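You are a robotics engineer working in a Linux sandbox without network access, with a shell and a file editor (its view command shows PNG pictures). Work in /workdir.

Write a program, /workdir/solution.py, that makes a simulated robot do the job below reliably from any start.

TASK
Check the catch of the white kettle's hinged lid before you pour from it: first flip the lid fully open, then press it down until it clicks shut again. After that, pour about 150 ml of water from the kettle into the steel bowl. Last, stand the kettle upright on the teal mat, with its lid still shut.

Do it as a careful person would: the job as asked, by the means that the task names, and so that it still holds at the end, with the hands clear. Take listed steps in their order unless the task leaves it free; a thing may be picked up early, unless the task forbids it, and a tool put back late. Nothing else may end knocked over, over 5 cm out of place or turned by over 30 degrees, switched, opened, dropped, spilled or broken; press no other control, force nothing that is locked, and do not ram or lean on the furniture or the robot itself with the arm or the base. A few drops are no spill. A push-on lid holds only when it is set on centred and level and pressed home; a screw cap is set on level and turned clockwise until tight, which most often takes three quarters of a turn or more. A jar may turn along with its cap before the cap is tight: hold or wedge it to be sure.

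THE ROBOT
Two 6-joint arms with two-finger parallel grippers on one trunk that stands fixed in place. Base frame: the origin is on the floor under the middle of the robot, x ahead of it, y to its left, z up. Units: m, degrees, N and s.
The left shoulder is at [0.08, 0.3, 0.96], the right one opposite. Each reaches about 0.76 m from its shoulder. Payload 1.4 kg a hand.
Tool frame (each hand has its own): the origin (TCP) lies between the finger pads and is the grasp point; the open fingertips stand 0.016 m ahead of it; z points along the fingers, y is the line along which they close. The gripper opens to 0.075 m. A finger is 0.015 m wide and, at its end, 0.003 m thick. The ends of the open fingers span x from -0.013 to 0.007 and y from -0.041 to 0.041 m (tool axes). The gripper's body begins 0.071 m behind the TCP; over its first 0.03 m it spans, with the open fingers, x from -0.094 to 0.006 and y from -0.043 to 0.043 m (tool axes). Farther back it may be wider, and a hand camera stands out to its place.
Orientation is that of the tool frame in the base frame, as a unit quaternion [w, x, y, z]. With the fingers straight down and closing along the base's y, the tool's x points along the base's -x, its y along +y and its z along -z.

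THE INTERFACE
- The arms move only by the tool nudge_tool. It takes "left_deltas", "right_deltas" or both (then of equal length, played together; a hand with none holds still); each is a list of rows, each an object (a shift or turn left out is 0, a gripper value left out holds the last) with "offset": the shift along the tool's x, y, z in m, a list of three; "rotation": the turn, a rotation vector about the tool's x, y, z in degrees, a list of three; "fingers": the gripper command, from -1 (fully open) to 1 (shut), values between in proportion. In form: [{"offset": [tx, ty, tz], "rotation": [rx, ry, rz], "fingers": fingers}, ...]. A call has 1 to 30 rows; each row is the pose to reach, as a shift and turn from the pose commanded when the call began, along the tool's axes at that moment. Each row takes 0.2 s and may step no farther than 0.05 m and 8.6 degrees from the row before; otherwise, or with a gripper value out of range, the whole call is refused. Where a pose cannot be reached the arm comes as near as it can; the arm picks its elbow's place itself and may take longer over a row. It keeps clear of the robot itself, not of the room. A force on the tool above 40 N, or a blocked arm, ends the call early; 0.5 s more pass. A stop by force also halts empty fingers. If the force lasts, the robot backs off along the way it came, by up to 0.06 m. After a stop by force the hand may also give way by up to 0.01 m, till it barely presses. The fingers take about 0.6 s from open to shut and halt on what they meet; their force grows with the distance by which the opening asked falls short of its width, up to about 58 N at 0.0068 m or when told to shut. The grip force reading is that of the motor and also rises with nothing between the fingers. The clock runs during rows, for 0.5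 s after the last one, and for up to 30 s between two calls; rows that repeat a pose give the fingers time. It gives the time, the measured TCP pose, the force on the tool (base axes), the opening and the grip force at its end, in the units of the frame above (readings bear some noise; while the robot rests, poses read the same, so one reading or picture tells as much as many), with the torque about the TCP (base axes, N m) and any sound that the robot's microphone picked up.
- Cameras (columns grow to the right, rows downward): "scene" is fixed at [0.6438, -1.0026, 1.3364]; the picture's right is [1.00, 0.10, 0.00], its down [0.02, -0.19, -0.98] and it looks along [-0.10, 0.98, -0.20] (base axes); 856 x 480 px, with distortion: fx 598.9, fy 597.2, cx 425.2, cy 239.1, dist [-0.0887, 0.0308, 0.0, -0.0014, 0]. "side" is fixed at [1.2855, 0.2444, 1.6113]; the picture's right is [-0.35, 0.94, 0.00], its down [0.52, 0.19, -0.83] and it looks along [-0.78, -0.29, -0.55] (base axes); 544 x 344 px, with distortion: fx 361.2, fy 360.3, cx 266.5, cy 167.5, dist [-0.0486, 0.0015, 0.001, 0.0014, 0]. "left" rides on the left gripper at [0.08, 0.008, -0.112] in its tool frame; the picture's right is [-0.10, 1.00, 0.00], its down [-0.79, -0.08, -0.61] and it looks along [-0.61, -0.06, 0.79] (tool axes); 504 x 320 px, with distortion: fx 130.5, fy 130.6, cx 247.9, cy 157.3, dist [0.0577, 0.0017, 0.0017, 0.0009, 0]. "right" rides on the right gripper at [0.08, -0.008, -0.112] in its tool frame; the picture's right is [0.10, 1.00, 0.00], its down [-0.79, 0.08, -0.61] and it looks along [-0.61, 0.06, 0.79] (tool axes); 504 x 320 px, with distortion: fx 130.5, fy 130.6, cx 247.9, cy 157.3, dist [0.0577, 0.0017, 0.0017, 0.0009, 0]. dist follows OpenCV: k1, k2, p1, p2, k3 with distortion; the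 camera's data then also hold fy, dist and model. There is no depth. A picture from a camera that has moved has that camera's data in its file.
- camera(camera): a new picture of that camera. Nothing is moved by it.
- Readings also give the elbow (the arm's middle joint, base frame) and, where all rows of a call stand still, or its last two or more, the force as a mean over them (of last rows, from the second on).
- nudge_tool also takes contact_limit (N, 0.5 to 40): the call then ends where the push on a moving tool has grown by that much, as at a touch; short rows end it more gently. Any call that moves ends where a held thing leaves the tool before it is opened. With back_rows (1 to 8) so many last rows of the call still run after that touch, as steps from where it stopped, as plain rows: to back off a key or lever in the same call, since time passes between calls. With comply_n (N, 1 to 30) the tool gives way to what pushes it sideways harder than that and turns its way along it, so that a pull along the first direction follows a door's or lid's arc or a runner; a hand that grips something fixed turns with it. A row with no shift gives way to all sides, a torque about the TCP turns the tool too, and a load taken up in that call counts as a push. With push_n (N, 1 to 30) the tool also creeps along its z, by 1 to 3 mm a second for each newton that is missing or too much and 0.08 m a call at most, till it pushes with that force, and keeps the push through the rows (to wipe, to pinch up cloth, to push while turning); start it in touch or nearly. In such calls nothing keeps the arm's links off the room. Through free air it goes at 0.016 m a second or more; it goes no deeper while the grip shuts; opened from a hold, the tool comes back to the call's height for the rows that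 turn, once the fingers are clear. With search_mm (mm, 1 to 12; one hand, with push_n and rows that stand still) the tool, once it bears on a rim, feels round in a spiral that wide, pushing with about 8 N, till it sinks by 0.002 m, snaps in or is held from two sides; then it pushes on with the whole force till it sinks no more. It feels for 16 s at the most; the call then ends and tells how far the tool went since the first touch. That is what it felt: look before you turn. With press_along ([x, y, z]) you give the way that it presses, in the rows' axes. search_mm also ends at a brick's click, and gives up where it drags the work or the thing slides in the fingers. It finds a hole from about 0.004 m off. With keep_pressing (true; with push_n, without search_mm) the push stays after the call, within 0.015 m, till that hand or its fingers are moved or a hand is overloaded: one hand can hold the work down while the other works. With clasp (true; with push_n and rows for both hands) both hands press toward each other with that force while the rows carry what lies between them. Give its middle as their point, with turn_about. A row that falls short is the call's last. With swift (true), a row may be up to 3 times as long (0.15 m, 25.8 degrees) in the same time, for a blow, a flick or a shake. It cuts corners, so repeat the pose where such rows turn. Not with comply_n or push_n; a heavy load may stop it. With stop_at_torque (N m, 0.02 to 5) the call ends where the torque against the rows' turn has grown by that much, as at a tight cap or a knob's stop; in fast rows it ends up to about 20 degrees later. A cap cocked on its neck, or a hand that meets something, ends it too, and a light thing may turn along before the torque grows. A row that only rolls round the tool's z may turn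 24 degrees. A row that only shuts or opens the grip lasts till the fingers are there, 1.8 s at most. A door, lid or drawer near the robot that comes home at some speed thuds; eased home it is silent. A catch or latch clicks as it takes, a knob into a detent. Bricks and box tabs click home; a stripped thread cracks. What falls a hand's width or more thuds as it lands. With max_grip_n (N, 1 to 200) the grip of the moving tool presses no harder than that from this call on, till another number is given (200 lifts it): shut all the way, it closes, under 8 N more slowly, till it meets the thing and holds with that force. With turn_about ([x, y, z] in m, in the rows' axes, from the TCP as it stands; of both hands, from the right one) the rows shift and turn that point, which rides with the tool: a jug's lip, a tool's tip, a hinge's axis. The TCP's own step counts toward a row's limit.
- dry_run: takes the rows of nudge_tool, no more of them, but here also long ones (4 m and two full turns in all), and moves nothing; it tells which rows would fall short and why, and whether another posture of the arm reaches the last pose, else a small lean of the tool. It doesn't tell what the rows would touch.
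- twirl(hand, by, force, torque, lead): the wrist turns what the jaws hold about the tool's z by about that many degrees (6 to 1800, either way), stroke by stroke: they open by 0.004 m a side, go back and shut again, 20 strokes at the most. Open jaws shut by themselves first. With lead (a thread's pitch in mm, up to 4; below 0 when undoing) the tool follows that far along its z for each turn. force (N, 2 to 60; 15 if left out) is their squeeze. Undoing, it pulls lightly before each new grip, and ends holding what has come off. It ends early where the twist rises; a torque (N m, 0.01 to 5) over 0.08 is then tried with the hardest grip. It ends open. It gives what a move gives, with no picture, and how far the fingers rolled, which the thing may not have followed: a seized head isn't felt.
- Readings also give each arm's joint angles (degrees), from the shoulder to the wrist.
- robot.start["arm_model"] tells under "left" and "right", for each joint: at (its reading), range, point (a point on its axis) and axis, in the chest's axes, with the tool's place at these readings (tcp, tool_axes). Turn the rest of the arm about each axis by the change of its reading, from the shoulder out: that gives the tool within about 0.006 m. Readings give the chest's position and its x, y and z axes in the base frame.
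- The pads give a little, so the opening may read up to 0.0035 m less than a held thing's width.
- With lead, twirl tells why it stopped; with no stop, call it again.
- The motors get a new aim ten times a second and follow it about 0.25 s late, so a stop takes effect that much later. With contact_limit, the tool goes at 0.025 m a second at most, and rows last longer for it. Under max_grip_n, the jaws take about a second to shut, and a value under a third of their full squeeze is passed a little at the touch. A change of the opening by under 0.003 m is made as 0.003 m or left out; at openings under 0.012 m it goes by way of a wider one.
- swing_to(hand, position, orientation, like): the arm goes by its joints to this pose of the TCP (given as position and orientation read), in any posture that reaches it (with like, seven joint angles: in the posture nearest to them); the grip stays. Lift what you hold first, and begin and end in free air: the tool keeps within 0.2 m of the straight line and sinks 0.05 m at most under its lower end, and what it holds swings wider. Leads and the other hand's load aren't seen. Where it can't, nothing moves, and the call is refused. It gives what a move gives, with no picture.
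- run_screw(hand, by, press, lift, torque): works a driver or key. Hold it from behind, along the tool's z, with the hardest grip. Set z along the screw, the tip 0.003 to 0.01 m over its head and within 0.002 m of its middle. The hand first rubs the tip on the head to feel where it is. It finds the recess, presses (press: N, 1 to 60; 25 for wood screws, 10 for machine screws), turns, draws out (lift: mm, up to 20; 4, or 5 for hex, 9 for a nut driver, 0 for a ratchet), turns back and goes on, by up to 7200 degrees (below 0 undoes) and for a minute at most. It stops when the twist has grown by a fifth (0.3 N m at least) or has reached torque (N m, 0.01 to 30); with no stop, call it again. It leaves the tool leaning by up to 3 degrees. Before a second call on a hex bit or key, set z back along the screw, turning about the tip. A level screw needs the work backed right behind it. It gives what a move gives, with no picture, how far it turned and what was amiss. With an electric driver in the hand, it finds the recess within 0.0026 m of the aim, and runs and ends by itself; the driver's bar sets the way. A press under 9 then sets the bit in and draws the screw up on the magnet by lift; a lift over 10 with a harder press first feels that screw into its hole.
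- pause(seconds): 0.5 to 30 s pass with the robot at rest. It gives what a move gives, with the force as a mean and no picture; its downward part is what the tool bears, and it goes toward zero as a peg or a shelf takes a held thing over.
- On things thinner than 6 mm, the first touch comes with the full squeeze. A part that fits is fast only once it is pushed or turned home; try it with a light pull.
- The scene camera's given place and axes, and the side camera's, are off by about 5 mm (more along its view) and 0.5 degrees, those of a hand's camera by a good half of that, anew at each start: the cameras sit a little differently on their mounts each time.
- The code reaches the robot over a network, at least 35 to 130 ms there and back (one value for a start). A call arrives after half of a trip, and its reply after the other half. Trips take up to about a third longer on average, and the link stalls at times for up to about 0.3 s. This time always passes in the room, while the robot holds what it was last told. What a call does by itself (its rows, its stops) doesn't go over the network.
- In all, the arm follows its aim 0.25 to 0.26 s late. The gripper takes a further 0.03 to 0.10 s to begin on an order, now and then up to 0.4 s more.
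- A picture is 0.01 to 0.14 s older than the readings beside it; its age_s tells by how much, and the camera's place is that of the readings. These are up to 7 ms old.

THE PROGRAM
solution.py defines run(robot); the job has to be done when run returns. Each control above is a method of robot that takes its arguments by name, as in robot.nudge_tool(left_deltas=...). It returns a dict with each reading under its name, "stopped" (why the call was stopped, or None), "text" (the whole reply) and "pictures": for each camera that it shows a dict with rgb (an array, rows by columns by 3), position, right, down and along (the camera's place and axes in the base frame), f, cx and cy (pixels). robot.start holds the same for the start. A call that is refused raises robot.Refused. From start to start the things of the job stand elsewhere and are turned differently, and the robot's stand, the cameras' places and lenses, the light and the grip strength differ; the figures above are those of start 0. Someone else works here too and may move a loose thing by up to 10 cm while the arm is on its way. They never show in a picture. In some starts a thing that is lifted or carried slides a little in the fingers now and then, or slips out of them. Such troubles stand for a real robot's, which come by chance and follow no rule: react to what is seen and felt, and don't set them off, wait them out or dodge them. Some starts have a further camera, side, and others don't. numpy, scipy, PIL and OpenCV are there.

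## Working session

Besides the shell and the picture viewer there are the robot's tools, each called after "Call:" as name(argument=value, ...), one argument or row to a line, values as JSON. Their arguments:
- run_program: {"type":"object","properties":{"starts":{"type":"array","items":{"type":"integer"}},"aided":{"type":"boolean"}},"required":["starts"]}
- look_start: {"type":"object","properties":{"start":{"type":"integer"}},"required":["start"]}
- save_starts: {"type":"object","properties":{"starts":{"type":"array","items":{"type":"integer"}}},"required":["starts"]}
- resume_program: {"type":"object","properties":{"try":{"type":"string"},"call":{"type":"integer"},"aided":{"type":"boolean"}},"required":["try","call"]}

Start 0 reads:
time_s: 0.0
left_position: [0.3055, 0.2978, 1.0332]
left_orientation: [0.001, 0.004, 1.0, -0.003]
left_wrist_force: [0.5, 0.0, 0.1]
left_moment: [-0.01, 0.0, 0.0]
left_finger_gap: 0.0751
left_grip_force: 0.0
left_joint angles: [0.4, 4.8, 0.0, 87.4, 87.7, 89.7, -0.1]
left_elbow: [0.1022, 0.3002, 1.2232]
right_position: [0.2364, -0.4587, 1.0337]
right_orientation: [-0.001, 0.002, 1.0, 0.008]
right_wrist_force: [0.2, 0.1, -0.3]
right_moment: [0.01, 0.0, 0.0]
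right_finger_gap: 0.0751
right_grip_force: 0.1
right_joint angles: [-36.1, 1.5, 0.0, 90.9, 88.3, 89.4, -36.0]
right_elbow: [0.0821, -0.316, 1.2238]
chest position: [-0.0, 0.0002, 0.9601]
chest axes: [[1.0, 0.0, 0.0], [0.0, 1.0, 0.0], [0.0, 0.0, 1.0]]
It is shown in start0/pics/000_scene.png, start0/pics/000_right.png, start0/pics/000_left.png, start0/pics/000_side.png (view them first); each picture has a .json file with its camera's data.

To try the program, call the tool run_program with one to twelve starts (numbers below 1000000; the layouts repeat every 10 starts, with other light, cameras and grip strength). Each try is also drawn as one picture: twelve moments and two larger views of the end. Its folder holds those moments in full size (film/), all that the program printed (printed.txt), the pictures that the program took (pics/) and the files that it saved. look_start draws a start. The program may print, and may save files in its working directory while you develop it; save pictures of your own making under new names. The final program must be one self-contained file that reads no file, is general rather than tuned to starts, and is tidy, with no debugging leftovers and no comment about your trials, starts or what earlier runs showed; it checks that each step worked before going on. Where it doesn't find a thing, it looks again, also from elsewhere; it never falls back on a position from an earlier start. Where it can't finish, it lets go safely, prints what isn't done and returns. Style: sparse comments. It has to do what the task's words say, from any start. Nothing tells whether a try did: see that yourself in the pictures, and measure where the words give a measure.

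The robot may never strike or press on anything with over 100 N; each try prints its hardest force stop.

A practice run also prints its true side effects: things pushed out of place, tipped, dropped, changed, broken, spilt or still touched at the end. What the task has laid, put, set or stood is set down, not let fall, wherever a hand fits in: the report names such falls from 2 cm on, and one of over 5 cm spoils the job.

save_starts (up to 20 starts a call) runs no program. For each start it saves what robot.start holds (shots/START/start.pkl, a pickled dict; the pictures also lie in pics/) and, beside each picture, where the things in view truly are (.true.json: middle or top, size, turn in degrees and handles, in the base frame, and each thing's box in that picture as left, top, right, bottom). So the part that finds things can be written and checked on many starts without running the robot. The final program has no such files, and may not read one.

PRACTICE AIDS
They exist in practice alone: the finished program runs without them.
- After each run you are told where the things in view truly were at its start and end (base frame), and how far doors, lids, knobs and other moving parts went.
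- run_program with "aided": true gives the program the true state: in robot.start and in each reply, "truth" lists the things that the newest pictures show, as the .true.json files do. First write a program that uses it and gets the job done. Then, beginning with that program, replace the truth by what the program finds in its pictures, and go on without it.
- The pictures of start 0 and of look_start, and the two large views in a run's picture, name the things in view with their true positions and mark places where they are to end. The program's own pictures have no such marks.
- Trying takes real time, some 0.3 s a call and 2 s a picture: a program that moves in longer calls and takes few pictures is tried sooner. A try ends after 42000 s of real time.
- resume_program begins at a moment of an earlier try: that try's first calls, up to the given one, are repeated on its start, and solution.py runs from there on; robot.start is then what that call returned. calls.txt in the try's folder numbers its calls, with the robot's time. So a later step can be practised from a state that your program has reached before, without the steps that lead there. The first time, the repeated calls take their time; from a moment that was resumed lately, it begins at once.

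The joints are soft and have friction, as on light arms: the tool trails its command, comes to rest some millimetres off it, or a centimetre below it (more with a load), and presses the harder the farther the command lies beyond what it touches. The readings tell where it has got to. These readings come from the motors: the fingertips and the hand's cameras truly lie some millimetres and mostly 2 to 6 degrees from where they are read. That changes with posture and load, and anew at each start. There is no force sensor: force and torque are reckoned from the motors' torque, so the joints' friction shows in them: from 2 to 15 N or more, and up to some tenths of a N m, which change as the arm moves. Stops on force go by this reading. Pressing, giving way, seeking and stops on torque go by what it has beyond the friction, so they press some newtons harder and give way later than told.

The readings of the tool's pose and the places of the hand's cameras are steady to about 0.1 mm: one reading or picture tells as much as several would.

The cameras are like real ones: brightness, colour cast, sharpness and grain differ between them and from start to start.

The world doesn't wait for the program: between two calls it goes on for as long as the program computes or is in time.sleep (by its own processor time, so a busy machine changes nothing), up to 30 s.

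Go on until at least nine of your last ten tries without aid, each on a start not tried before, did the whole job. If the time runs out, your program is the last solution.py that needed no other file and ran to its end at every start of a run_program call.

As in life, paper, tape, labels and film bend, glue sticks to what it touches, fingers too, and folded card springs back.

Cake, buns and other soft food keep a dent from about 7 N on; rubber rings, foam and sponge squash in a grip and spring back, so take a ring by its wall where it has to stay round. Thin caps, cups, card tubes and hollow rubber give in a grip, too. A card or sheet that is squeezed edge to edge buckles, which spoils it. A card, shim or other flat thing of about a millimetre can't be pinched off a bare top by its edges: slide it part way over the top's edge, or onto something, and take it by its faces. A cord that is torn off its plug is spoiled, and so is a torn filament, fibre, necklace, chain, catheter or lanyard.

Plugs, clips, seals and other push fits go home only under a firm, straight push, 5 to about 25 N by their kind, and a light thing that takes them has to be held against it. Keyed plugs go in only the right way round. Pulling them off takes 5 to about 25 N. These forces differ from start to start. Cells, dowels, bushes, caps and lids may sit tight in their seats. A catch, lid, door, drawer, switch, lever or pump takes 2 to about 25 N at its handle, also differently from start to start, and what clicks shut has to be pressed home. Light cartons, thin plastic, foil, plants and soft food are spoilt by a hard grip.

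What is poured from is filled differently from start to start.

```bash
cd /workdir; ls -laR . | head -50; cat start0/pics/*.json; nproc; python3 -c "import numpy, scipy, cv2, PIL; print(numpy.__version__, scipy.__version__, cv2.__version__, PIL.__version__)"; python3 --version
```

```text
.:
total 16
drwxr-xr-x  4 agent agent 4096 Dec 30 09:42 .
drwxr-xr-x 22 root  root  4096 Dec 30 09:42 ..
drwxr-xr-x  2 agent agent 4096 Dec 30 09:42 pics
drwxr-xr-x  3 agent agent 4096 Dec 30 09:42 start0

./pics:
total 8
drwxr-xr-x 2 agent agent 4096 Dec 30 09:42 .
drwxr-xr-x 4 agent agent 4096 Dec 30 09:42 ..

./start0:
total 12
drwxr-xr-x 3 agent agent 4096 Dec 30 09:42 .
drwxr-xr-x 4 agent agent 4096 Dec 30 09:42 ..
drwxr-xr-x 2 agent agent 4096 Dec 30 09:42 pics

./start0/pics:
total 1276
drwxr-xr-x 2 agent agent   4096 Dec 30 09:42 .
drwxr-xr-x 3 agent agent   4096 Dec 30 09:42 ..
-rw-r--r-- 1 agent agent    276 Jan  1  1970 000_left.json
-rw-r--r-- 1 agent agent 214576 Jan  1  1970 000_left.png
-rw-r--r-- 1 agent agent    275 Jan  1  1970 000_right.json
-rw-r--r-- 1 agent agent 216563 Jan  1  1970 000_right.png
-rw-r--r-- 1 agent agent    274 Jan  1  1970 000_scene.json
-rw-r--r-- 1 agent agent 593855 Jan  1  1970 000_scene.png
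-rw-r--r-- 1 agent agent    274 Jan  1  1970 000_side.json
-rw-r--r-- 1 agent agent 253645 Jan  1  1970 000_side.png
{"position": [0.2253, 0.3069, 1.1443], "right": [0.1057, 0.9944, -0.0014], "down": [0.7852, -0.0826, 0.6137], "along": [0.6101, -0.066, -0.7895], "f": 130.5, "cx": 247.9, "cy": 157.3, "fy": 130.6, "dist": [0.0577, 0.0017, 0.0017, 0.0009, 0], "model": "radial", "age_s": 0.033}{"position": [0.1559, -0.4689, 1.1453], "right": [-0.0951, 0.9953, 0.0183], "down": [0.7882, 0.064, 0.6122], "along": [0.6081, 0.0727, -0.7906], "f": 130.5, "cx": 247.9, "cy": 157.3, "fy": 130.6, "dist": [0.0577, 0.0017, 0.0017, 0.0009, 0], "model": "radial", "age_s": 0.024}{"position": [0.6438, -1.0026, 1.3364], "right": [0.9952, 0.0976, 0.0], "down": [0.0191, -0.1944, -0.9807], "along": [-0.0957, 0.9761, -0.1953], "f": 598.9, "cx": 425.2, "cy": 239.1, "fy": 597.2, "dist": [-0.0887, 0.0308, 0.0, -0.0014, 0], "model": "radial", "age_s": 0.076}{"position": [1.2855, 0.2444, 1.6113], "right": [-0.3481, 0.9375, 0.0], "down": [0.5172, 0.1921, -0.834], "along": [-0.7819, -0.2903, -0.5517], "f": 361.2, "cx": 266.5, "cy": 167.5, "fy": 360.3, "dist": [-0.0486, 0.0015, 0.001, 0.0014, 0], "model": "radial", "age_s": 0.111}2
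2.3.5 1.16.1 4.12.0 12.3.0
Python 3.13.15
```

View /workdir/start0/pics/000_scene.png

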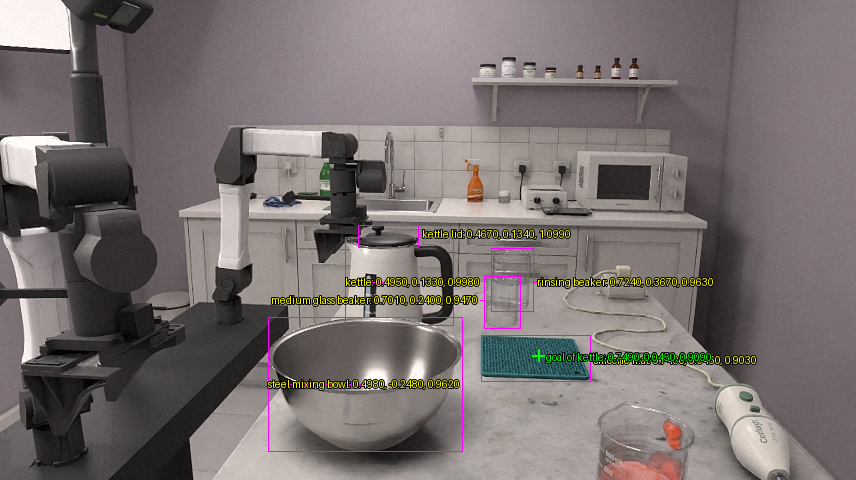

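View /workdir/start0/pics/000_side.png

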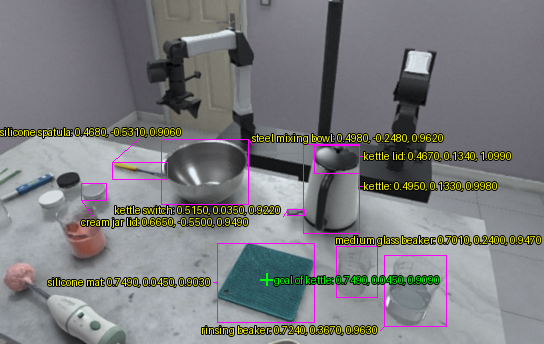

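View /workdir/start0/pics/000_left.png

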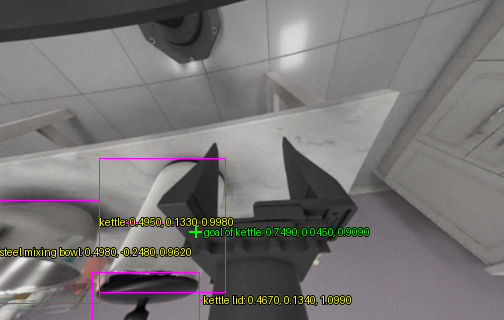

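View /workdir/start0/pics/000_right.png

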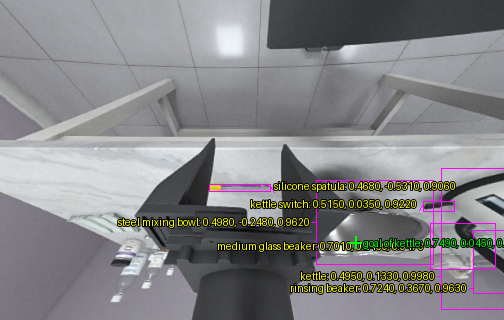

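Call:
save_starts(
  starts=[0,1,2,3,4,5,6,7,8,9,10,11,12,13,14,15,16,17,18,19],
)

```text
shots/0: start.pkl, pics/000_scene.true.json, pics/000_right.true.json, pics/000_left.true.json, pics/000_side.true.json
shots/1: start.pkl, pics/000_scene.true.json, pics/000_right.true.json, pics/000_left.true.json, pics/000_side.true.json
shots/2: start.pkl, pics/000_scene.true.json, pics/000_right.true.json, pics/000_left.true.json, pics/000_side.true.json
shots/3: start.pkl, pics/000_scene.true.json, pics/000_right.true.json, pics/000_left.true.json, pics/000_side.true.json
shots/4: start.pkl, pics/000_scene.true.json, pics/000_right.true.json, pics/000_left.true.json, pics/000_side.true.json
shots/5: start.pkl, pics/000_scene.true.json, pics/000_right.true.json, pics/000_left.true.json, pics/000_side.true.json
shots/6: start.pkl, pics/000_scene.true.json, pics/000_right.true.json, pics/000_left.true.json, pics/000_side.true.json
shots/7: start.pkl, pics/000_scene.true.json, pics/000_right.true.json, pics/000_left.true.json, pics/000_side.true.json
shots/8: start.pkl, pics/000_scene.true.json, pics/000_right.true.json, pics/000_left.true.json, pics/000_side.true.json
shots/9: start.pkl, pics/000_scene.true.json, pics/000_right.true.json, pics/000_left.true.json, pics/000_side.true.json
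shots/10: start.pkl, pics/000_scene.true.json, pics/000_right.true.json, pics/000_left.true.json, pics/000_side.true.json
shots/11: start.pkl, pics/000_scene.true.json, pics/000_right.true.json, pics/000_left.true.json, pics/000_side.true.json
start 12: the simulator could not run this start; take another
shots/13: start.pkl, pics/000_scene.true.json, pics/000_right.true.json, pics/000_left.true.json, pics/000_side.true.json
shots/14: start.pkl, pics/000_scene.true.json, pics/000_right.true.json, pics/000_left.true.json, pics/000_side.true.json
shots/15: start.pkl, pics/000_scene.true.json, pics/000_right.true.json, pics/000_left.true.json, pics/000_side.true.json
shots/16: start.pkl, pics/000_scene.true.json, pics/000_right.true.json, pics/000_left.true.json, pics/000_side.true.json
shots/17: start.pkl, pics/000_scene.true.json, pics/000_right.true.json, pics/000_left.true.json, pics/000_side.true.json
shots/18: start.pkl, pics/000_scene.true.json, pics/000_right.true.json, pics/000_left.true.json, pics/000_side.true.json
shots/19: start.pkl, pics/000_scene.true.json, pics/000_right.true.json, pics/000_left.true.json, pics/000_side.true.json
```

```bash
cd /workdir; ls shots shots/0 shots/0/pics; cat shots/0/pics/000_scene.true.json; echo; python3 -c "
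import pickle
d=pickle.load(open('shots/0/start.pkl','rb'))
for k,v in d.items():
    if k=='pictures':
        for c,p in v.items(): print(c,{a:(b if a!='rgb' else b.shape) for a,b in p.items()})
    else: print(k,':',v)
"
```

```text
shots:
0
1
10
11
13
14
15
16
17
18
19
2
3
4
5
6
7
8
9

shots/0:
pics
start.pkl

shots/0/pics:
000_left.json
000_left.png
000_left.true.json
000_right.json
000_right.png
000_right.true.json
000_scene.json
000_scene.png
000_scene.true.json
000_side.json
000_side.png
000_side.true.json
{"time_s": 0.0, "things": [{"name": "kettle lid", "centre": [0.467, 0.134, 1.099], "handles": [[0.451, 0.135, 1.122]], "moves": "turns", "axis": [0.05, 1.0, 0.0], "pivot": [0.525, 0.131, 1.099], "now": -0.0, "shut_open": [0.0, 82.0], "box": [358, 225, 418, 247]}, {"name": "kettle", "centre": [0.495, 0.133, 0.998], "size": [0.219, 0.156, 0.196], "yaw": -3.0, "tilt": 0, "foot_top_z": [0.9, 1.096], "handles": [[0.589, 0.128, 1.013]], "box": [345, 237, 453, 325]}, {"name": "steel mixing bowl", "centre": [0.498, -0.248, 0.962], "size": [0.26, 0.256, 0.125], "yaw": 97.0, "tilt": 0, "foot_top_z": [0.9, 1.025], "box": [268, 317, 462, 451]}, {"name": "silicone mat", "centre": [0.749, 0.045, 0.903], "size": [0.185, 0.185, 0.006], "yaw": 90.0, "tilt": 0, "foot_top_z": [0.9, 0.906], "box": [481, 335, 590, 381]}, {"name": "silicone spatula", "centre": [0.468, -0.531, 0.906], "size": [0.241, 0.025, 0.012], "yaw": -90.0, "tilt": 0, "foot_top_z": [0.899, 0.913]}, {"name": "kettle switch", "centre": [0.515, 0.035, 0.922], "handles": [[0.517, 0.03, 0.926]], "moves": "turns", "axis": [0.89, 0.46, 0.0], "pivot": [0.497, 0.07, 0.922], "now": -0.0, "shut_open": [0.0, 14.0]}, {"name": "medium glass beaker", "centre": [0.701, 0.24, 0.947], "size": [0.084, 0.075, 0.095], "yaw": -102.0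, "tilt": 0, "foot_top_z": [0.9, 0.995], "box": [484, 276, 520, 328]}, {"name": "rinsing beaker", "centre": [0.724, 0.367, 0.963], "size": [0.105, 0.092, 0.127], "yaw": -82.0, "tilt": 0, "foot_top_z": [0.9, 1.027], "box": [491, 248, 533, 311]}, {"name": "cream jar lid", "centre": [0.665, -0.55, 0.949], "size": [0.068, 0.067, 0.013], "yaw": -80.0, "tilt": 0, "foot_top_z": [0.942, 0.955]}]}
stopped : None
text : time_s: 0.0
left_position: [0.3055, 0.2978, 1.0332]
left_orientation: [0.001, 0.004, 1.0, -0.003]
left_wrist_force: [0.5, 0.0, 0.1]
left_moment: [-0.01, 0.0, 0.0]
left_finger_gap: 0.0751
left_grip_force: 0.0
left_joint angles: [0.4, 4.8, 0.0, 87.4, 87.7, 89.7, -0.1]
left_elbow: [0.1022, 0.3002, 1.2232]
right_position: [0.2364, -0.4587, 1.0337]
right_orientation: [-0.001, 0.002, 1.0, 0.008]
right_wrist_force: [0.2, 0.1, -0.3]
right_moment: [0.01, 0.0, 0.0]
right_finger_gap: 0.0751
right_grip_force: 0.1
right_joint angles: [-36.1, 1.5, 0.0, 90.9, 88.3, 89.4, -36.0]
right_elbow: [0.0821, -0.316, 1.2238]
chest position: [-0.0, 0.0002, 0.9601]
chest axes: [[1.0, 0.0, 0.0], [0.0, 1.0, 0.0], [0.0, 0.0, 1.0]]
time_s : 0.0
left_position : [0.3055, 0.2978, 1.0332]
left_orientation : [0.001, 0.004, 1.0, -0.003]
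left_wrist_force : [0.5, 0.0, 0.1]
left_moment : [-0.01, 0.0, 0.0]
left_finger_gap : 0.0751
left_grip_force : 0.0
left_joint angles : [0.4, 4.8, 0.0, 87.4, 87.7, 89.7, -0.1]
left_elbow : [0.1022, 0.3002, 1.2232]
right_position : [0.2364, -0.4587, 1.0337]
right_orientation : [-0.001, 0.002, 1.0, 0.008]
right_wrist_force : [0.2, 0.1, -0.3]
right_moment : [0.01, 0.0, 0.0]
right_finger_gap : 0.0751
right_grip_force : 0.1
right_joint angles : [-36.1, 1.5, 0.0, 90.9, 88.3, 89.4, -36.0]
right_elbow : [0.0821, -0.316, 1.2238]
chest position : [-0.0, 0.0002, 0.9601]
chest axes : [[1.0, 0.0, 0.0], [0.0, 1.0, 0.0], [0.0, 0.0, 1.0]]
scene {'position': array([ 0.6438, -1.0026,  1.3364]), 'right': array([0.9952, 0.0976, 0.    ]), 'down': array([ 0.0191, -0.1944, -0.9807]), 'along': array([-0.0957,  0.9761, -0.1953]), 'f': 598.9, 'cx': 425.2, 'cy': 239.1, 'fy': 597.2, 'dist': array([-0.0887,  0.0308,  0.    , -0.0014,  0.    ]), 'model': 'radial', 'age_s': 0.076, 'rgb': (480, 856, 3)}
right {'position': array([ 0.1559, -0.4689,  1.1453]), 'right': array([-0.0951,  0.9953,  0.0183]), 'down': array([0.7882, 0.064 , 0.6122]), 'along': array([ 0.6081,  0.0727, -0.7906]), 'f': 130.5, 'cx': 247.9, 'cy': 157.3, 'fy': 130.6, 'dist': array([0.0577, 0.0017, 0.0017, 0.0009, 0.    ]), 'model': 'radial', 'age_s': 0.024, 'rgb': (320, 504, 3)}
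left {'position': array([0.2253, 0.3069, 1.1443]), 'right': array([ 0.1057,  0.9944, -0.0014]), 'down': array([ 0.7852, -0.0826,  0.6137]), 'along': array([ 0.6101, -0.066 , -0.7895]), 'f': 130.5, 'cx': 247.9, 'cy': 157.3, 'fy': 130.6, 'dist': array([0.0577, 0.0017, 0.0017, 0.0009, 0.    ]), 'model': 'radial', 'age_s': 0.033, 'rgb': (320, 504, 3)}
side {'position': array([1.2855, 0.2444, 1.6113]), 'right': array([-0.3481,  0.9375,  0.    ]), 'down': array([ 0.5172,  0.1921, -0.834 ]), 'along': array([-0.7819, -0.2903, -0.5517]), 'f': 361.2, 'cx': 266.5, 'cy': 167.5, 'fy': 360.3, 'dist': array([-0.0486,  0.0015,  0.001 ,  0.0014,  0.    ]), 'model': 'radial', 'age_s': 0.111, 'rgb': (344, 544, 3)}
arm_model : {'left': {'at': [0.37, 4.81, 0.0, 87.42, 87.69, 89.72, -0.12], 'range': [[-148.0, 173.0], [-88.0, 118.0], [0.0, 0.0], [2.0, 175.0], [-88.0, 88.0], [2.0, 178.0], [-118.0, 118.0]], 'point': [[0.06, 0.3, -0.0409], [0.08, 0.2998, 0.0], [0.08, 0.2998, 0.0], [0.1021, 0.2997, 0.2631], [0.3493, 0.2981, 0.3135], [0.3889, 0.2978, 0.2395], [0.3494, 0.2979, 0.2042]], 'axis': [[0.0, 0.0, -1.0], [0.0065, 1.0, 0.0], [0.0, 0.0, 0.0], [0.0065, 1.0, 0.0], [0.0065, 1.0, 0.0], [1.0, -0.0065, 0.0014], [-0.0013, 0.0049, 1.0]], 'slides': [False, False, False, False, False, False, False], 'tcp': [0.3056, 0.2977, 0.0731], 'tool_axes': [[-1.0, 0.0087, -0.0014], [0.0087, 1.0, -0.0049], [0.0013, -0.0049, -1.0]]}, 'right': {'at': [-36.15, 1.49, 0.0, 90.86, 88.26, 89.36, -35.99], 'range': [[-148.0, 173.0], [-88.0, 118.0], [0.0, 0.0], [2.0, 175.0], [-88.0, 88.0], [2.0, 178.0], [-118.0, 118.0]], 'point': [[0.06, -0.3, -0.0409], [0.0762, -0.3118, 0.0], [0.0762, -0.3118, 0.0], [0.0817, -0.3158, 0.2639], [0.2814, -0.4617, 0.3138], [0.3126, -0.4845, 0.2394], [0.2807, -0.4607, 0.2045]], 'axis': [[0.0, 0.0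, 1.0], [0.5899, 0.8075, 0.0], [0.0, 0.0, 0.0], [0.5899, 0.8075, 0.0], [0.5899, 0.8075, 0.0], [-0.8075, 0.5898, 0.0106], [-0.0019, 0.0153, -0.9999]], 'slides': [False, False, False, False, False, False, False], 'tcp': [0.2364, -0.4586, 0.0736], 'tool_axes': [[-1.0, 0.0028, 0.002], [0.0028, 0.9999, 0.0153], [-0.0019, 0.0153, -0.9999]]}}
```

```bash
cd /workdir; python3 -c "
import json,pickle,glob,os
for s in [0,1,2,3,4,5,6,7,8,9,10,11,13]:
    th={}
    for f in glob.glob(f'shots/{s}/pics/*.true.json'):
        for t in json.load(open(f))['things']: th[t['name']]=t
    d=pickle.load(open(f'shots/{s}/start.pkl','rb'))
    print('==',s,list(d['pictures']),d['left_position'],d['right_position'],d['chest position'],d['pictures']['scene']['position'],d['pictures']['scene']['along'])
    for n,t in th.items():
        if 'kettle' in n or 'bowl' in n or 'mat' in n: print('  ',{k:v for k,v in t.items() if k not in('box','moves','tilt')})
        else: print('      ',n,t['centre'],t.get('size'))
"
```

```text
== 0 ['scene', 'right', 'left', 'side'] [0.3055, 0.2978, 1.0332] [0.2364, -0.4587, 1.0337] [-0.0, 0.0002, 0.9601] [ 0.6438 -1.0026  1.3364] [-0.0957  0.9761 -0.1953]
   {'name': 'kettle lid', 'centre': [0.467, 0.134, 1.099], 'handles': [[0.451, 0.135, 1.122]], 'axis': [0.05, 1.0, 0.0], 'pivot': [0.525, 0.131, 1.099], 'now': -0.0, 'shut_open': [0.0, 82.0]}
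   {'name': 'kettle', 'centre': [0.495, 0.133, 0.998], 'size': [0.219, 0.156, 0.196], 'yaw': -3.0, 'foot_top_z': [0.9, 1.096], 'handles': [[0.589, 0.128, 1.013]]}
   {'name': 'steel mixing bowl', 'centre': [0.498, -0.248, 0.962], 'size': [0.26, 0.256, 0.125], 'yaw': 97.0, 'foot_top_z': [0.9, 1.025]}
   {'name': 'silicone mat', 'centre': [0.749, 0.045, 0.903], 'size': [0.185, 0.185, 0.006], 'yaw': 90.0, 'foot_top_z': [0.9, 0.906]}
       silicone spatula [0.468, -0.531, 0.906] [0.241, 0.025, 0.012]
   {'name': 'kettle switch', 'centre': [0.515, 0.035, 0.922], 'handles': [[0.517, 0.03, 0.926]], 'axis': [0.89, 0.46, 0.0], 'pivot': [0.497, 0.07, 0.922], 'now': -0.0, 'shut_open': [0.0, 14.0]}
       medium glass beaker [0.701, 0.24, 0.947] [0.084, 0.075, 0.095]
       rinsing beaker [0.724, 0.367, 0.963] [0.105, 0.092, 0.127]
       cream jar lid [0.665, -0.55, 0.949] [0.068, 0.067, 0.013]
== 1 ['scene', 'right', 'left', 'side'] [0.3059, 0.299, 1.0331] [0.2361, -0.4632, 1.0345] [-0.0003, -0.0001, 0.96] [ 1.1931 -0.6364  1.4513] [-0.7874  0.507  -0.3506]
   {'name': 'kettle lid', 'centre': [0.472, 0.164, 1.099], 'handles': [[0.46, 0.175, 1.122]], 'axis': [0.71, 0.71, 0.0], 'pivot': [0.513, 0.123, 1.099], 'now': -0.0, 'shut_open': [0.0, 82.0]}
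   {'name': 'kettle', 'centre': [0.491, 0.144, 0.998], 'size': [0.219, 0.156, 0.196], 'yaw': -45.0, 'foot_top_z': [0.9, 1.096], 'handles': [[0.558, 0.078, 1.013]]}
   {'name': 'steel mixing bowl', 'centre': [0.498, -0.234, 0.962], 'size': [0.26, 0.256, 0.125], 'yaw': -78.0, 'foot_top_z': [0.9, 1.025]}
   {'name': 'silicone mat', 'centre': [0.7, 0.044, 0.903], 'size': [0.185, 0.185, 0.006], 'yaw': -90.0, 'foot_top_z': [0.9, 0.906]}
       silicone spatula [0.468, -0.531, 0.906] [0.241, 0.025, 0.012]
   {'name': 'kettle switch', 'centre': [0.44, 0.058, 0.922], 'handles': [[0.439, 0.054, 0.926]], 'axis': [0.97, -0.26, 0.0], 'pivot': [0.45, 0.096, 0.922], 'now': -0.0, 'shut_open': [0.0, 14.0]}
       medium glass beaker [0.701, 0.223, 0.947] [0.084, 0.075, 0.095]
       rinsing beaker [0.724, 0.35, 0.963] [0.105, 0.092, 0.127]
       cream jar lid [0.665, -0.55, 0.949] [0.068, 0.067, 0.013]
== 2 ['scene', 'right', 'left', 'side'] [0.2095, 0.5157, 1.0312] [0.2365, -0.4628, 1.0349] [-0.0, -0.0002, 0.9601] [ 1.2133 -0.6588  1.4742] [-0.765   0.5431 -0.346 ]
   {'name': 'kettle lid', 'centre': [0.484, 0.241, 1.099], 'handles': [[0.5, 0.243, 1.122]], 'axis': [0.05, -1.0, 0.0], 'pivot': [0.426, 0.239, 1.099], 'now': -0.0, 'shut_open': [0.0, 82.0]}
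   {'name': 'kettle', 'centre': [0.456, 0.24, 0.998], 'size': [0.219, 0.156, 0.196], 'yaw': -177.0, 'foot_top_z': [0.9, 1.096], 'handles': [[0.362, 0.236, 1.013]]}
   {'name': 'steel mixing bowl', 'centre': [0.546, -0.155, 0.962], 'size': [0.26, 0.256, 0.125], 'yaw': -142.0, 'foot_top_z': [0.9, 1.025]}
   {'name': 'silicone mat', 'centre': [0.713, 0.143, 0.903], 'size': [0.185, 0.185, 0.006], 'yaw': 102.0, 'foot_top_z': [0.9, 0.906]}
       silicone spatula [0.468, -0.481, 0.906] [0.241, 0.025, 0.012]
       cream jar lid [0.645, -0.625, 0.949] [0.068, 0.067, 0.013]
       cream jar [0.665, -0.5, 0.926] [0.072, 0.072, 0.052]
== 3 ['scene', 'right', 'left', 'side'] [0.3056, 0.3026, 1.0332] [0.2367, -0.4635, 1.0346] [0.0001, -0.0, 0.96] [ 1.582  -0.6539  1.4755] [-0.873   0.3933 -0.2884]
   {'name': 'kettle lid', 'centre': [0.448, 0.152, 1.099], 'handles': [[0.464, 0.149, 1.122]], 'axis': [-0.23, -0.97, 0.0], 'pivot': [0.391, 0.166, 1.099], 'now': -0.0, 'shut_open': [0.0, 82.0]}
   {'name': 'kettle', 'centre': [0.42, 0.159, 0.998], 'size': [0.219, 0.156, 0.196], 'yaw': 167.0, 'foot_top_z': [0.9, 1.096], 'handles': [[0.329, 0.18, 1.013]]}
   {'name': 'steel mixing bowl', 'centre': [0.582, -0.218, 0.962], 'size': [0.26, 0.256, 0.125], 'yaw': 85.0, 'foot_top_z': [0.9, 1.025]}
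   {'name': 'silicone mat', 'centre': [0.743, 0.044, 0.903], 'size': [0.185, 0.185, 0.006], 'yaw': -3.0, 'foot_top_z': [0.9, 0.906]}
   {'name': 'kettle switch', 'centre': [0.419, 0.259, 0.922], 'handles': [[0.417, 0.263, 0.926]], 'axis': [-0.96, -0.29, 0.0], 'pivot': [0.43, 0.221, 0.922], 'now': -0.0, 'shut_open': [0.0, 14.0]}
       silicone spatula [0.468, -0.531, 0.906] [0.241, 0.025, 0.012]
       medium glass beaker [0.701, 0.248, 0.947] [0.084, 0.075, 0.095]
       rinsing beaker [0.724, 0.375, 0.963] [0.105, 0.092, 0.127]
       cream jar lid [0.665, -0.55, 0.949] [0.068, 0.067, 0.013]
== 4 ['scene', 'right', 'left', 'side'] [0.3051, 0.3027, 1.0329] [0.238, -0.4615, 1.0344] [-0.0, -0.0001, 0.96] [ 1.575  -0.724   1.4705] [-0.8695  0.4068 -0.2802]
   {'name': 'kettle lid', 'centre': [0.493, 0.021, 1.099], 'handles': [[0.498, 0.036, 1.122]], 'axis': [0.94, -0.33, 0.0], 'pivot': [0.473, -0.034, 1.099], 'now': -0.0, 'shut_open': [0.0, 82.0]}
   {'name': 'kettle', 'centre': [0.484, -0.006, 0.998], 'size': [0.219, 0.156, 0.196], 'yaw': -109.0, 'foot_top_z': [0.9, 1.096], 'handles': [[0.452, -0.094, 1.013]]}
   {'name': 'steel mixing bowl', 'centre': [0.51, -0.353, 0.962], 'size': [0.26, 0.256, 0.125], 'yaw': 2.0, 'foot_top_z': [0.9, 1.025]}
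   {'name': 'silicone mat', 'centre': [0.7, -0.058, 0.903], 'size': [0.185, 0.185, 0.006], 'yaw': -90.0, 'foot_top_z': [0.9, 0.906]}
       silicone spatula [0.468, -0.631, 0.906] [0.241, 0.025, 0.012]
   {'name': 'kettle switch', 'centre': [0.384, 0.004, 0.922], 'handles': [[0.38, 0.003, 0.926]], 'axis': [0.18, -0.98, 0.0], 'pivot': [0.423, 0.011, 0.922], 'now': -0.0, 'shut_open': [0.0, 14.0]}
       rinsing beaker [0.724, 0.248, 0.963] [0.105, 0.092, 0.127]
       medium glass beaker [0.701, 0.121, 0.947] [0.084, 0.075, 0.095]
== 5 ['scene', 'right', 'left', 'side'] [0.3059, 0.3005, 1.0332] [0.2367, -0.4635, 1.0351] [0.0, 0.0, 0.96] [ 1.3032 -0.4155  1.4678] [-0.874   0.2656 -0.407 ]
   {'name': 'kettle lid', 'centre': [0.439, 0.095, 1.099], 'handles': [[0.443, 0.079, 1.122]], 'axis': [-0.97, -0.22, 0.0], 'pivot': [0.426, 0.152, 1.099], 'now': -0.0, 'shut_open': [0.0, 82.0]}
   {'name': 'kettle', 'centre': [0.433, 0.123, 0.998], 'size': [0.219, 0.156, 0.196], 'yaw': 103.0, 'foot_top_z': [0.9, 1.096], 'handles': [[0.412, 0.214, 1.013]]}
   {'name': 'steel mixing bowl', 'centre': [0.455, -0.21, 0.962], 'size': [0.26, 0.256, 0.125], 'yaw': -177.0, 'foot_top_z': [0.9, 1.025]}
   {'name': 'silicone mat', 'centre': [0.716, -0.019, 0.903], 'size': [0.185, 0.185, 0.006], 'yaw': 9.0, 'foot_top_z': [0.9, 0.906]}
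   {'name': 'kettle switch', 'centre': [0.522, 0.168, 0.922], 'handles': [[0.525, 0.171, 0.926]], 'axis': [-0.68, 0.73, 0.0], 'pivot': [0.493, 0.141, 0.922], 'now': -0.0, 'shut_open': [0.0, 14.0]}
       silicone spatula [0.468, -0.581, 0.906] [0.241, 0.025, 0.012]
       medium glass beaker [0.701, 0.188, 0.947] [0.084, 0.075, 0.095]
       rinsing beaker [0.724, 0.315, 0.963] [0.105, 0.092, 0.127]
== 6 ['scene', 'right', 'left', 'side'] [0.3057, 0.2996, 1.0334] [0.2377, -0.4626, 1.0345] [-0.0001, 0.0, 0.9599] [ 1.1635 -1.1138  1.6602] [-0.4715  0.7944 -0.3828]
   {'name': 'kettle lid', 'centre': [0.543, 0.227, 1.099], 'handles': [[0.542, 0.243, 1.122]], 'axis': [1.0, 0.0, 0.0], 'pivot': [0.542, 0.168, 1.099], 'now': -0.0, 'shut_open': [0.0, 82.0]}
   {'name': 'kettle', 'centre': [0.542, 0.199, 0.998], 'size': [0.219, 0.156, 0.196], 'yaw': -90.0, 'foot_top_z': [0.9, 1.096], 'handles': [[0.542, 0.105, 1.013]]}
   {'name': 'steel mixing bowl', 'centre': [0.478, -0.252, 0.962], 'size': [0.26, 0.256, 0.125], 'yaw': -101.0, 'foot_top_z': [0.9, 1.025]}
   {'name': 'silicone mat', 'centre': [0.754, 0.14, 0.903], 'size': [0.185, 0.185, 0.006], 'yaw': -175.0, 'foot_top_z': [0.9, 0.906]}
   {'name': 'kettle switch', 'centre': [0.446, 0.174, 0.922], 'handles': [[0.441, 0.172, 0.926]], 'axis': [0.5, -0.87, 0.0], 'pivot': [0.479, 0.194, 0.922], 'now': -0.0, 'shut_open': [0.0, 14.0]}
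       silicone spatula [0.468, -0.581, 0.906] [0.241, 0.025, 0.012]
       medium glass beaker [0.701, 0.315, 0.947] [0.084, 0.075, 0.095]
       rinsing beaker [0.724, 0.442, 0.963] [0.105, 0.092, 0.127]
== 7 ['scene', 'right', 'left', 'side'] [0.3056, 0.2999, 1.0331] [0.2373, -0.4635, 1.0349] [0.0, 0.0001, 0.96] [ 1.0853 -0.7309  1.4525] [-0.6829  0.646  -0.3411]
   {'name': 'kettle lid', 'centre': [0.424, 0.178, 1.099], 'handles': [[0.427, 0.194, 1.122]], 'axis': [0.98, -0.22, 0.0], 'pivot': [0.411, 0.121, 1.099], 'now': -0.0, 'shut_open': [0.0, 82.0]}
   {'name': 'kettle', 'centre': [0.417, 0.15, 0.998], 'size': [0.219, 0.156, 0.196], 'yaw': -102.0, 'foot_top_z': [0.9, 1.096], 'handles': [[0.397, 0.059, 1.013]]}
   {'name': 'steel mixing bowl', 'centre': [0.461, -0.22, 0.962], 'size': [0.26, 0.256, 0.125], 'yaw': -34.0, 'foot_top_z': [0.9, 1.025]}
   {'name': 'silicone mat', 'centre': [0.709, 0.119, 0.903], 'size': [0.185, 0.185, 0.006], 'yaw': -155.0, 'foot_top_z': [0.9, 0.906]}
   {'name': 'kettle switch', 'centre': [0.318, 0.148, 0.922], 'handles': [[0.313, 0.146, 0.926]], 'axis': [0.3, -0.95, 0.0], 'pivot': [0.355, 0.159, 0.922], 'now': -0.0, 'shut_open': [0.0, 14.0]}
       silicone spatula [0.468, -0.581, 0.906] [0.241, 0.025, 0.012]
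       medium glass beaker [0.701, 0.312, 0.947] [0.084, 0.075, 0.095]
       rinsing beaker [0.724, 0.439, 0.963] [0.105, 0.092, 0.127]
== 8 ['scene', 'right', 'left', 'side'] [0.2991, 0.2471, 1.0334] [0.2366, -0.4633, 1.0347] [-0.0, 0.0, 0.96] [ 1.266  -0.5864  1.4909] [-0.7874  0.4942 -0.3685]
   {'name': 'kettle lid', 'centre': [0.459, 0.247, 1.099], 'handles': [[0.46, 0.263, 1.122]], 'axis': [0.99, -0.11, 0.0], 'pivot': [0.452, 0.189, 1.099], 'now': -0.0, 'shut_open': [0.0, 82.0]}
   {'name': 'kettle', 'centre': [0.455, 0.219, 0.998], 'size': [0.219, 0.156, 0.196], 'yaw': -97.0, 'foot_top_z': [0.9, 1.096], 'handles': [[0.445, 0.126, 1.013]]}
   {'name': 'steel mixing bowl', 'centre': [0.561, -0.165, 0.962], 'size': [0.26, 0.256, 0.125], 'yaw': 1.0, 'foot_top_z': [0.9, 1.025]}
   {'name': 'silicone mat', 'centre': [0.734, 0.19, 0.903], 'size': [0.185, 0.185, 0.006], 'yaw': -23.0, 'foot_top_z': [0.9, 0.906]}
   {'name': 'kettle switch', 'centre': [0.357, 0.206, 0.922], 'handles': [[0.352, 0.204, 0.926]], 'axis': [0.4, -0.92, 0.0], 'pivot': [0.393, 0.221, 0.922], 'now': -0.0, 'shut_open': [0.0, 14.0]}
       silicone spatula [0.468, -0.481, 0.906] [0.241, 0.025, 0.012]
       medium glass beaker [0.654, 0.379, 0.947] [0.084, 0.075, 0.095]
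       cream jar lid [0.645, -0.625, 0.949] [0.068, 0.067, 0.013]
       cream jar [0.665, -0.5, 0.926] [0.072, 0.072, 0.052]
== 9 ['scene', 'right', 'left', 'side'] [0.3066, 0.3004, 1.03] [0.2416, -0.4668, 1.0339] [-0.0001, 0.0, 0.9599] [ 1.5847 -0.6851  1.5049] [-0.8528  0.4385 -0.2836]
   {'name': 'kettle lid', 'centre': [0.5, 0.165, 1.099], 'handles': [[0.514, 0.174, 1.122]], 'axis': [0.51, -0.86, 0.0], 'pivot': [0.45, 0.136, 1.099], 'now': -0.0, 'shut_open': [0.0, 82.0]}
   {'name': 'kettle', 'centre': [0.476, 0.151, 0.998], 'size': [0.219, 0.156, 0.196], 'yaw': -150.0, 'foot_top_z': [0.9, 1.096], 'handles': [[0.395, 0.104, 1.013]]}
   {'name': 'steel mixing bowl', 'centre': [0.647, -0.166, 0.962], 'size': [0.26, 0.256, 0.125], 'yaw': 154.0, 'foot_top_z': [0.9, 1.025]}
   {'name': 'silicone mat', 'centre': [0.7, 0.171, 0.903], 'size': [0.185, 0.185, 0.006], 'yaw': -90.0, 'foot_top_z': [0.9, 0.906]}
   {'name': 'kettle switch', 'centre': [0.406, 0.222, 0.922], 'handles': [[0.402, 0.225, 0.926]], 'axis': [-0.5, -0.87, 0.0], 'pivot': [0.44, 0.203, 0.922], 'now': -0.0, 'shut_open': [0.0, 14.0]}
       silicone spatula [0.468, -0.581, 0.906] [0.241, 0.025, 0.012]
       medium glass beaker [0.701, 0.35, 0.947] [0.084, 0.075, 0.095]
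== 10 ['scene', 'right', 'left', 'side'] [0.3056, 0.3008, 1.0333] [0.2362, -0.4588, 1.0336] [-0.0, 0.0001, 0.9599] [ 0.6647 -0.9907  1.3784] [-0.1166  0.963  -0.2429]
   {'name': 'kettle lid', 'centre': [0.467, 0.134, 1.099], 'handles': [[0.451, 0.135, 1.122]], 'axis': [0.05, 1.0, 0.0], 'pivot': [0.525, 0.131, 1.099], 'now': -0.0, 'shut_open': [0.0, 82.0]}
   {'name': 'kettle', 'centre': [0.495, 0.133, 0.998], 'size': [0.219, 0.156, 0.196], 'yaw': -3.0, 'foot_top_z': [0.9, 1.096], 'handles': [[0.589, 0.128, 1.013]]}
   {'name': 'steel mixing bowl', 'centre': [0.498, -0.248, 0.962], 'size': [0.26, 0.256, 0.125], 'yaw': 97.0, 'foot_top_z': [0.9, 1.025]}
   {'name': 'silicone mat', 'centre': [0.749, 0.045, 0.903], 'size': [0.185, 0.185, 0.006], 'yaw': 90.0, 'foot_top_z': [0.9, 0.906]}
       silicone spatula [0.468, -0.531, 0.906] [0.241, 0.025, 0.012]
   {'name': 'kettle switch', 'centre': [0.515, 0.035, 0.922], 'handles': [[0.517, 0.03, 0.926]], 'axis': [0.89, 0.46, 0.0], 'pivot': [0.497, 0.07, 0.922], 'now': -0.0, 'shut_open': [0.0, 14.0]}
       medium glass beaker [0.701, 0.24, 0.947] [0.084, 0.075, 0.095]
       rinsing beaker [0.724, 0.367, 0.963] [0.105, 0.092, 0.127]
       cream jar lid [0.665, -0.55, 0.949] [0.068, 0.067, 0.013]
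== 11 ['scene', 'right', 'left', 'side'] [0.3058, 0.3001, 1.0327] [0.2362, -0.4632, 1.0346] [0.0, 0.0001, 0.9602] [1.2545 0.4243 1.3684] [-0.8298 -0.4871 -0.2724]
   {'name': 'kettle lid', 'centre': [0.472, 0.164, 1.099], 'handles': [[0.46, 0.175, 1.122]], 'axis': [0.71, 0.71, 0.0], 'pivot': [0.513, 0.123, 1.099], 'now': -0.0, 'shut_open': [0.0, 82.0]}
   {'name': 'kettle', 'centre': [0.491, 0.144, 0.998], 'size': [0.219, 0.156, 0.196], 'yaw': -45.0, 'foot_top_z': [0.9, 1.096], 'handles': [[0.558, 0.078, 1.013]]}
   {'name': 'steel mixing bowl', 'centre': [0.498, -0.234, 0.962], 'size': [0.26, 0.256, 0.125], 'yaw': -78.0, 'foot_top_z': [0.9, 1.025]}
   {'name': 'silicone mat', 'centre': [0.7, 0.044, 0.903], 'size': [0.185, 0.185, 0.006], 'yaw': -90.0, 'foot_top_z': [0.9, 0.906]}
       silicone spatula [0.468, -0.531, 0.906] [0.241, 0.025, 0.012]
   {'name': 'kettle switch', 'centre': [0.44, 0.058, 0.922], 'handles': [[0.439, 0.054, 0.926]], 'axis': [0.97, -0.26, 0.0], 'pivot': [0.45, 0.096, 0.922], 'now': -0.0, 'shut_open': [0.0, 14.0]}
       medium glass beaker [0.701, 0.223, 0.947] [0.084, 0.075, 0.095]
       rinsing beaker [0.724, 0.35, 0.963] [0.105, 0.092, 0.127]
       cream jar lid [0.665, -0.55, 0.949] [0.068, 0.067, 0.013]
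== 13 ['scene', 'right', 'left', 'side'] [0.3056, 0.298, 1.0334] [0.2369, -0.4638, 1.0347] [0.0001, -0.0001, 0.96] [ 1.2921 -0.4789  1.3799] [-0.8754  0.3683 -0.3133]
   {'name': 'kettle lid', 'centre': [0.448, 0.152, 1.099], 'handles': [[0.464, 0.149, 1.122]], 'axis': [-0.23, -0.97, 0.0], 'pivot': [0.391, 0.166, 1.099], 'now': -0.0, 'shut_open': [0.0, 82.0]}
   {'name': 'kettle', 'centre': [0.42, 0.159, 0.998], 'size': [0.219, 0.156, 0.196], 'yaw': 167.0, 'foot_top_z': [0.9, 1.096], 'handles': [[0.329, 0.18, 1.013]]}
   {'name': 'steel mixing bowl', 'centre': [0.582, -0.218, 0.962], 'size': [0.26, 0.256, 0.125], 'yaw': 85.0, 'foot_top_z': [0.9, 1.025]}
   {'name': 'silicone mat', 'centre': [0.743, 0.044, 0.903], 'size': [0.185, 0.185, 0.006], 'yaw': -3.0, 'foot_top_z': [0.9, 0.906]}
   {'name': 'kettle switch', 'centre': [0.419, 0.259, 0.922], 'handles': [[0.417, 0.263, 0.926]], 'axis': [-0.96, -0.29, 0.0], 'pivot': [0.43, 0.221, 0.922], 'now': -0.0, 'shut_open': [0.0, 14.0]}
       silicone spatula [0.468, -0.531, 0.906] [0.241, 0.025, 0.012]
       medium glass beaker [0.701, 0.248, 0.947] [0.084, 0.075, 0.095]
       rinsing beaker [0.724, 0.375, 0.963] [0.105, 0.092, 0.127]
       cream jar lid [0.665, -0.55, 0.949] [0.068, 0.067, 0.013]
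```

```bash
cd /workdir; mkdir -p tmp; python3 -c "
import cv2,numpy as np
ims=[cv2.imread(f'shots/{s}/pics/000_scene.png') for s in range(10)]
print([i.shape for i in ims])
ims=[cv2.resize(i,(856,480)) for i in ims]
cv2.imwrite('tmp/a.png',np.vstack([np.hstack(ims[0:2]),np.hstack(ims[2:4]),np.hstack(ims[4:6])]))
cv2.imwrite('tmp/b.png',np.vstack([np.hstack(ims[6:8]),np.hstack(ims[8:10])]))
"
```

```text
[(480, 856, 3), (480, 856, 3), (480, 856, 3), (480, 856, 3), (480, 856, 3), (480, 856, 3), (480, 856, 3), (480, 856, 3), (480, 856, 3), (480, 856, 3)]
```

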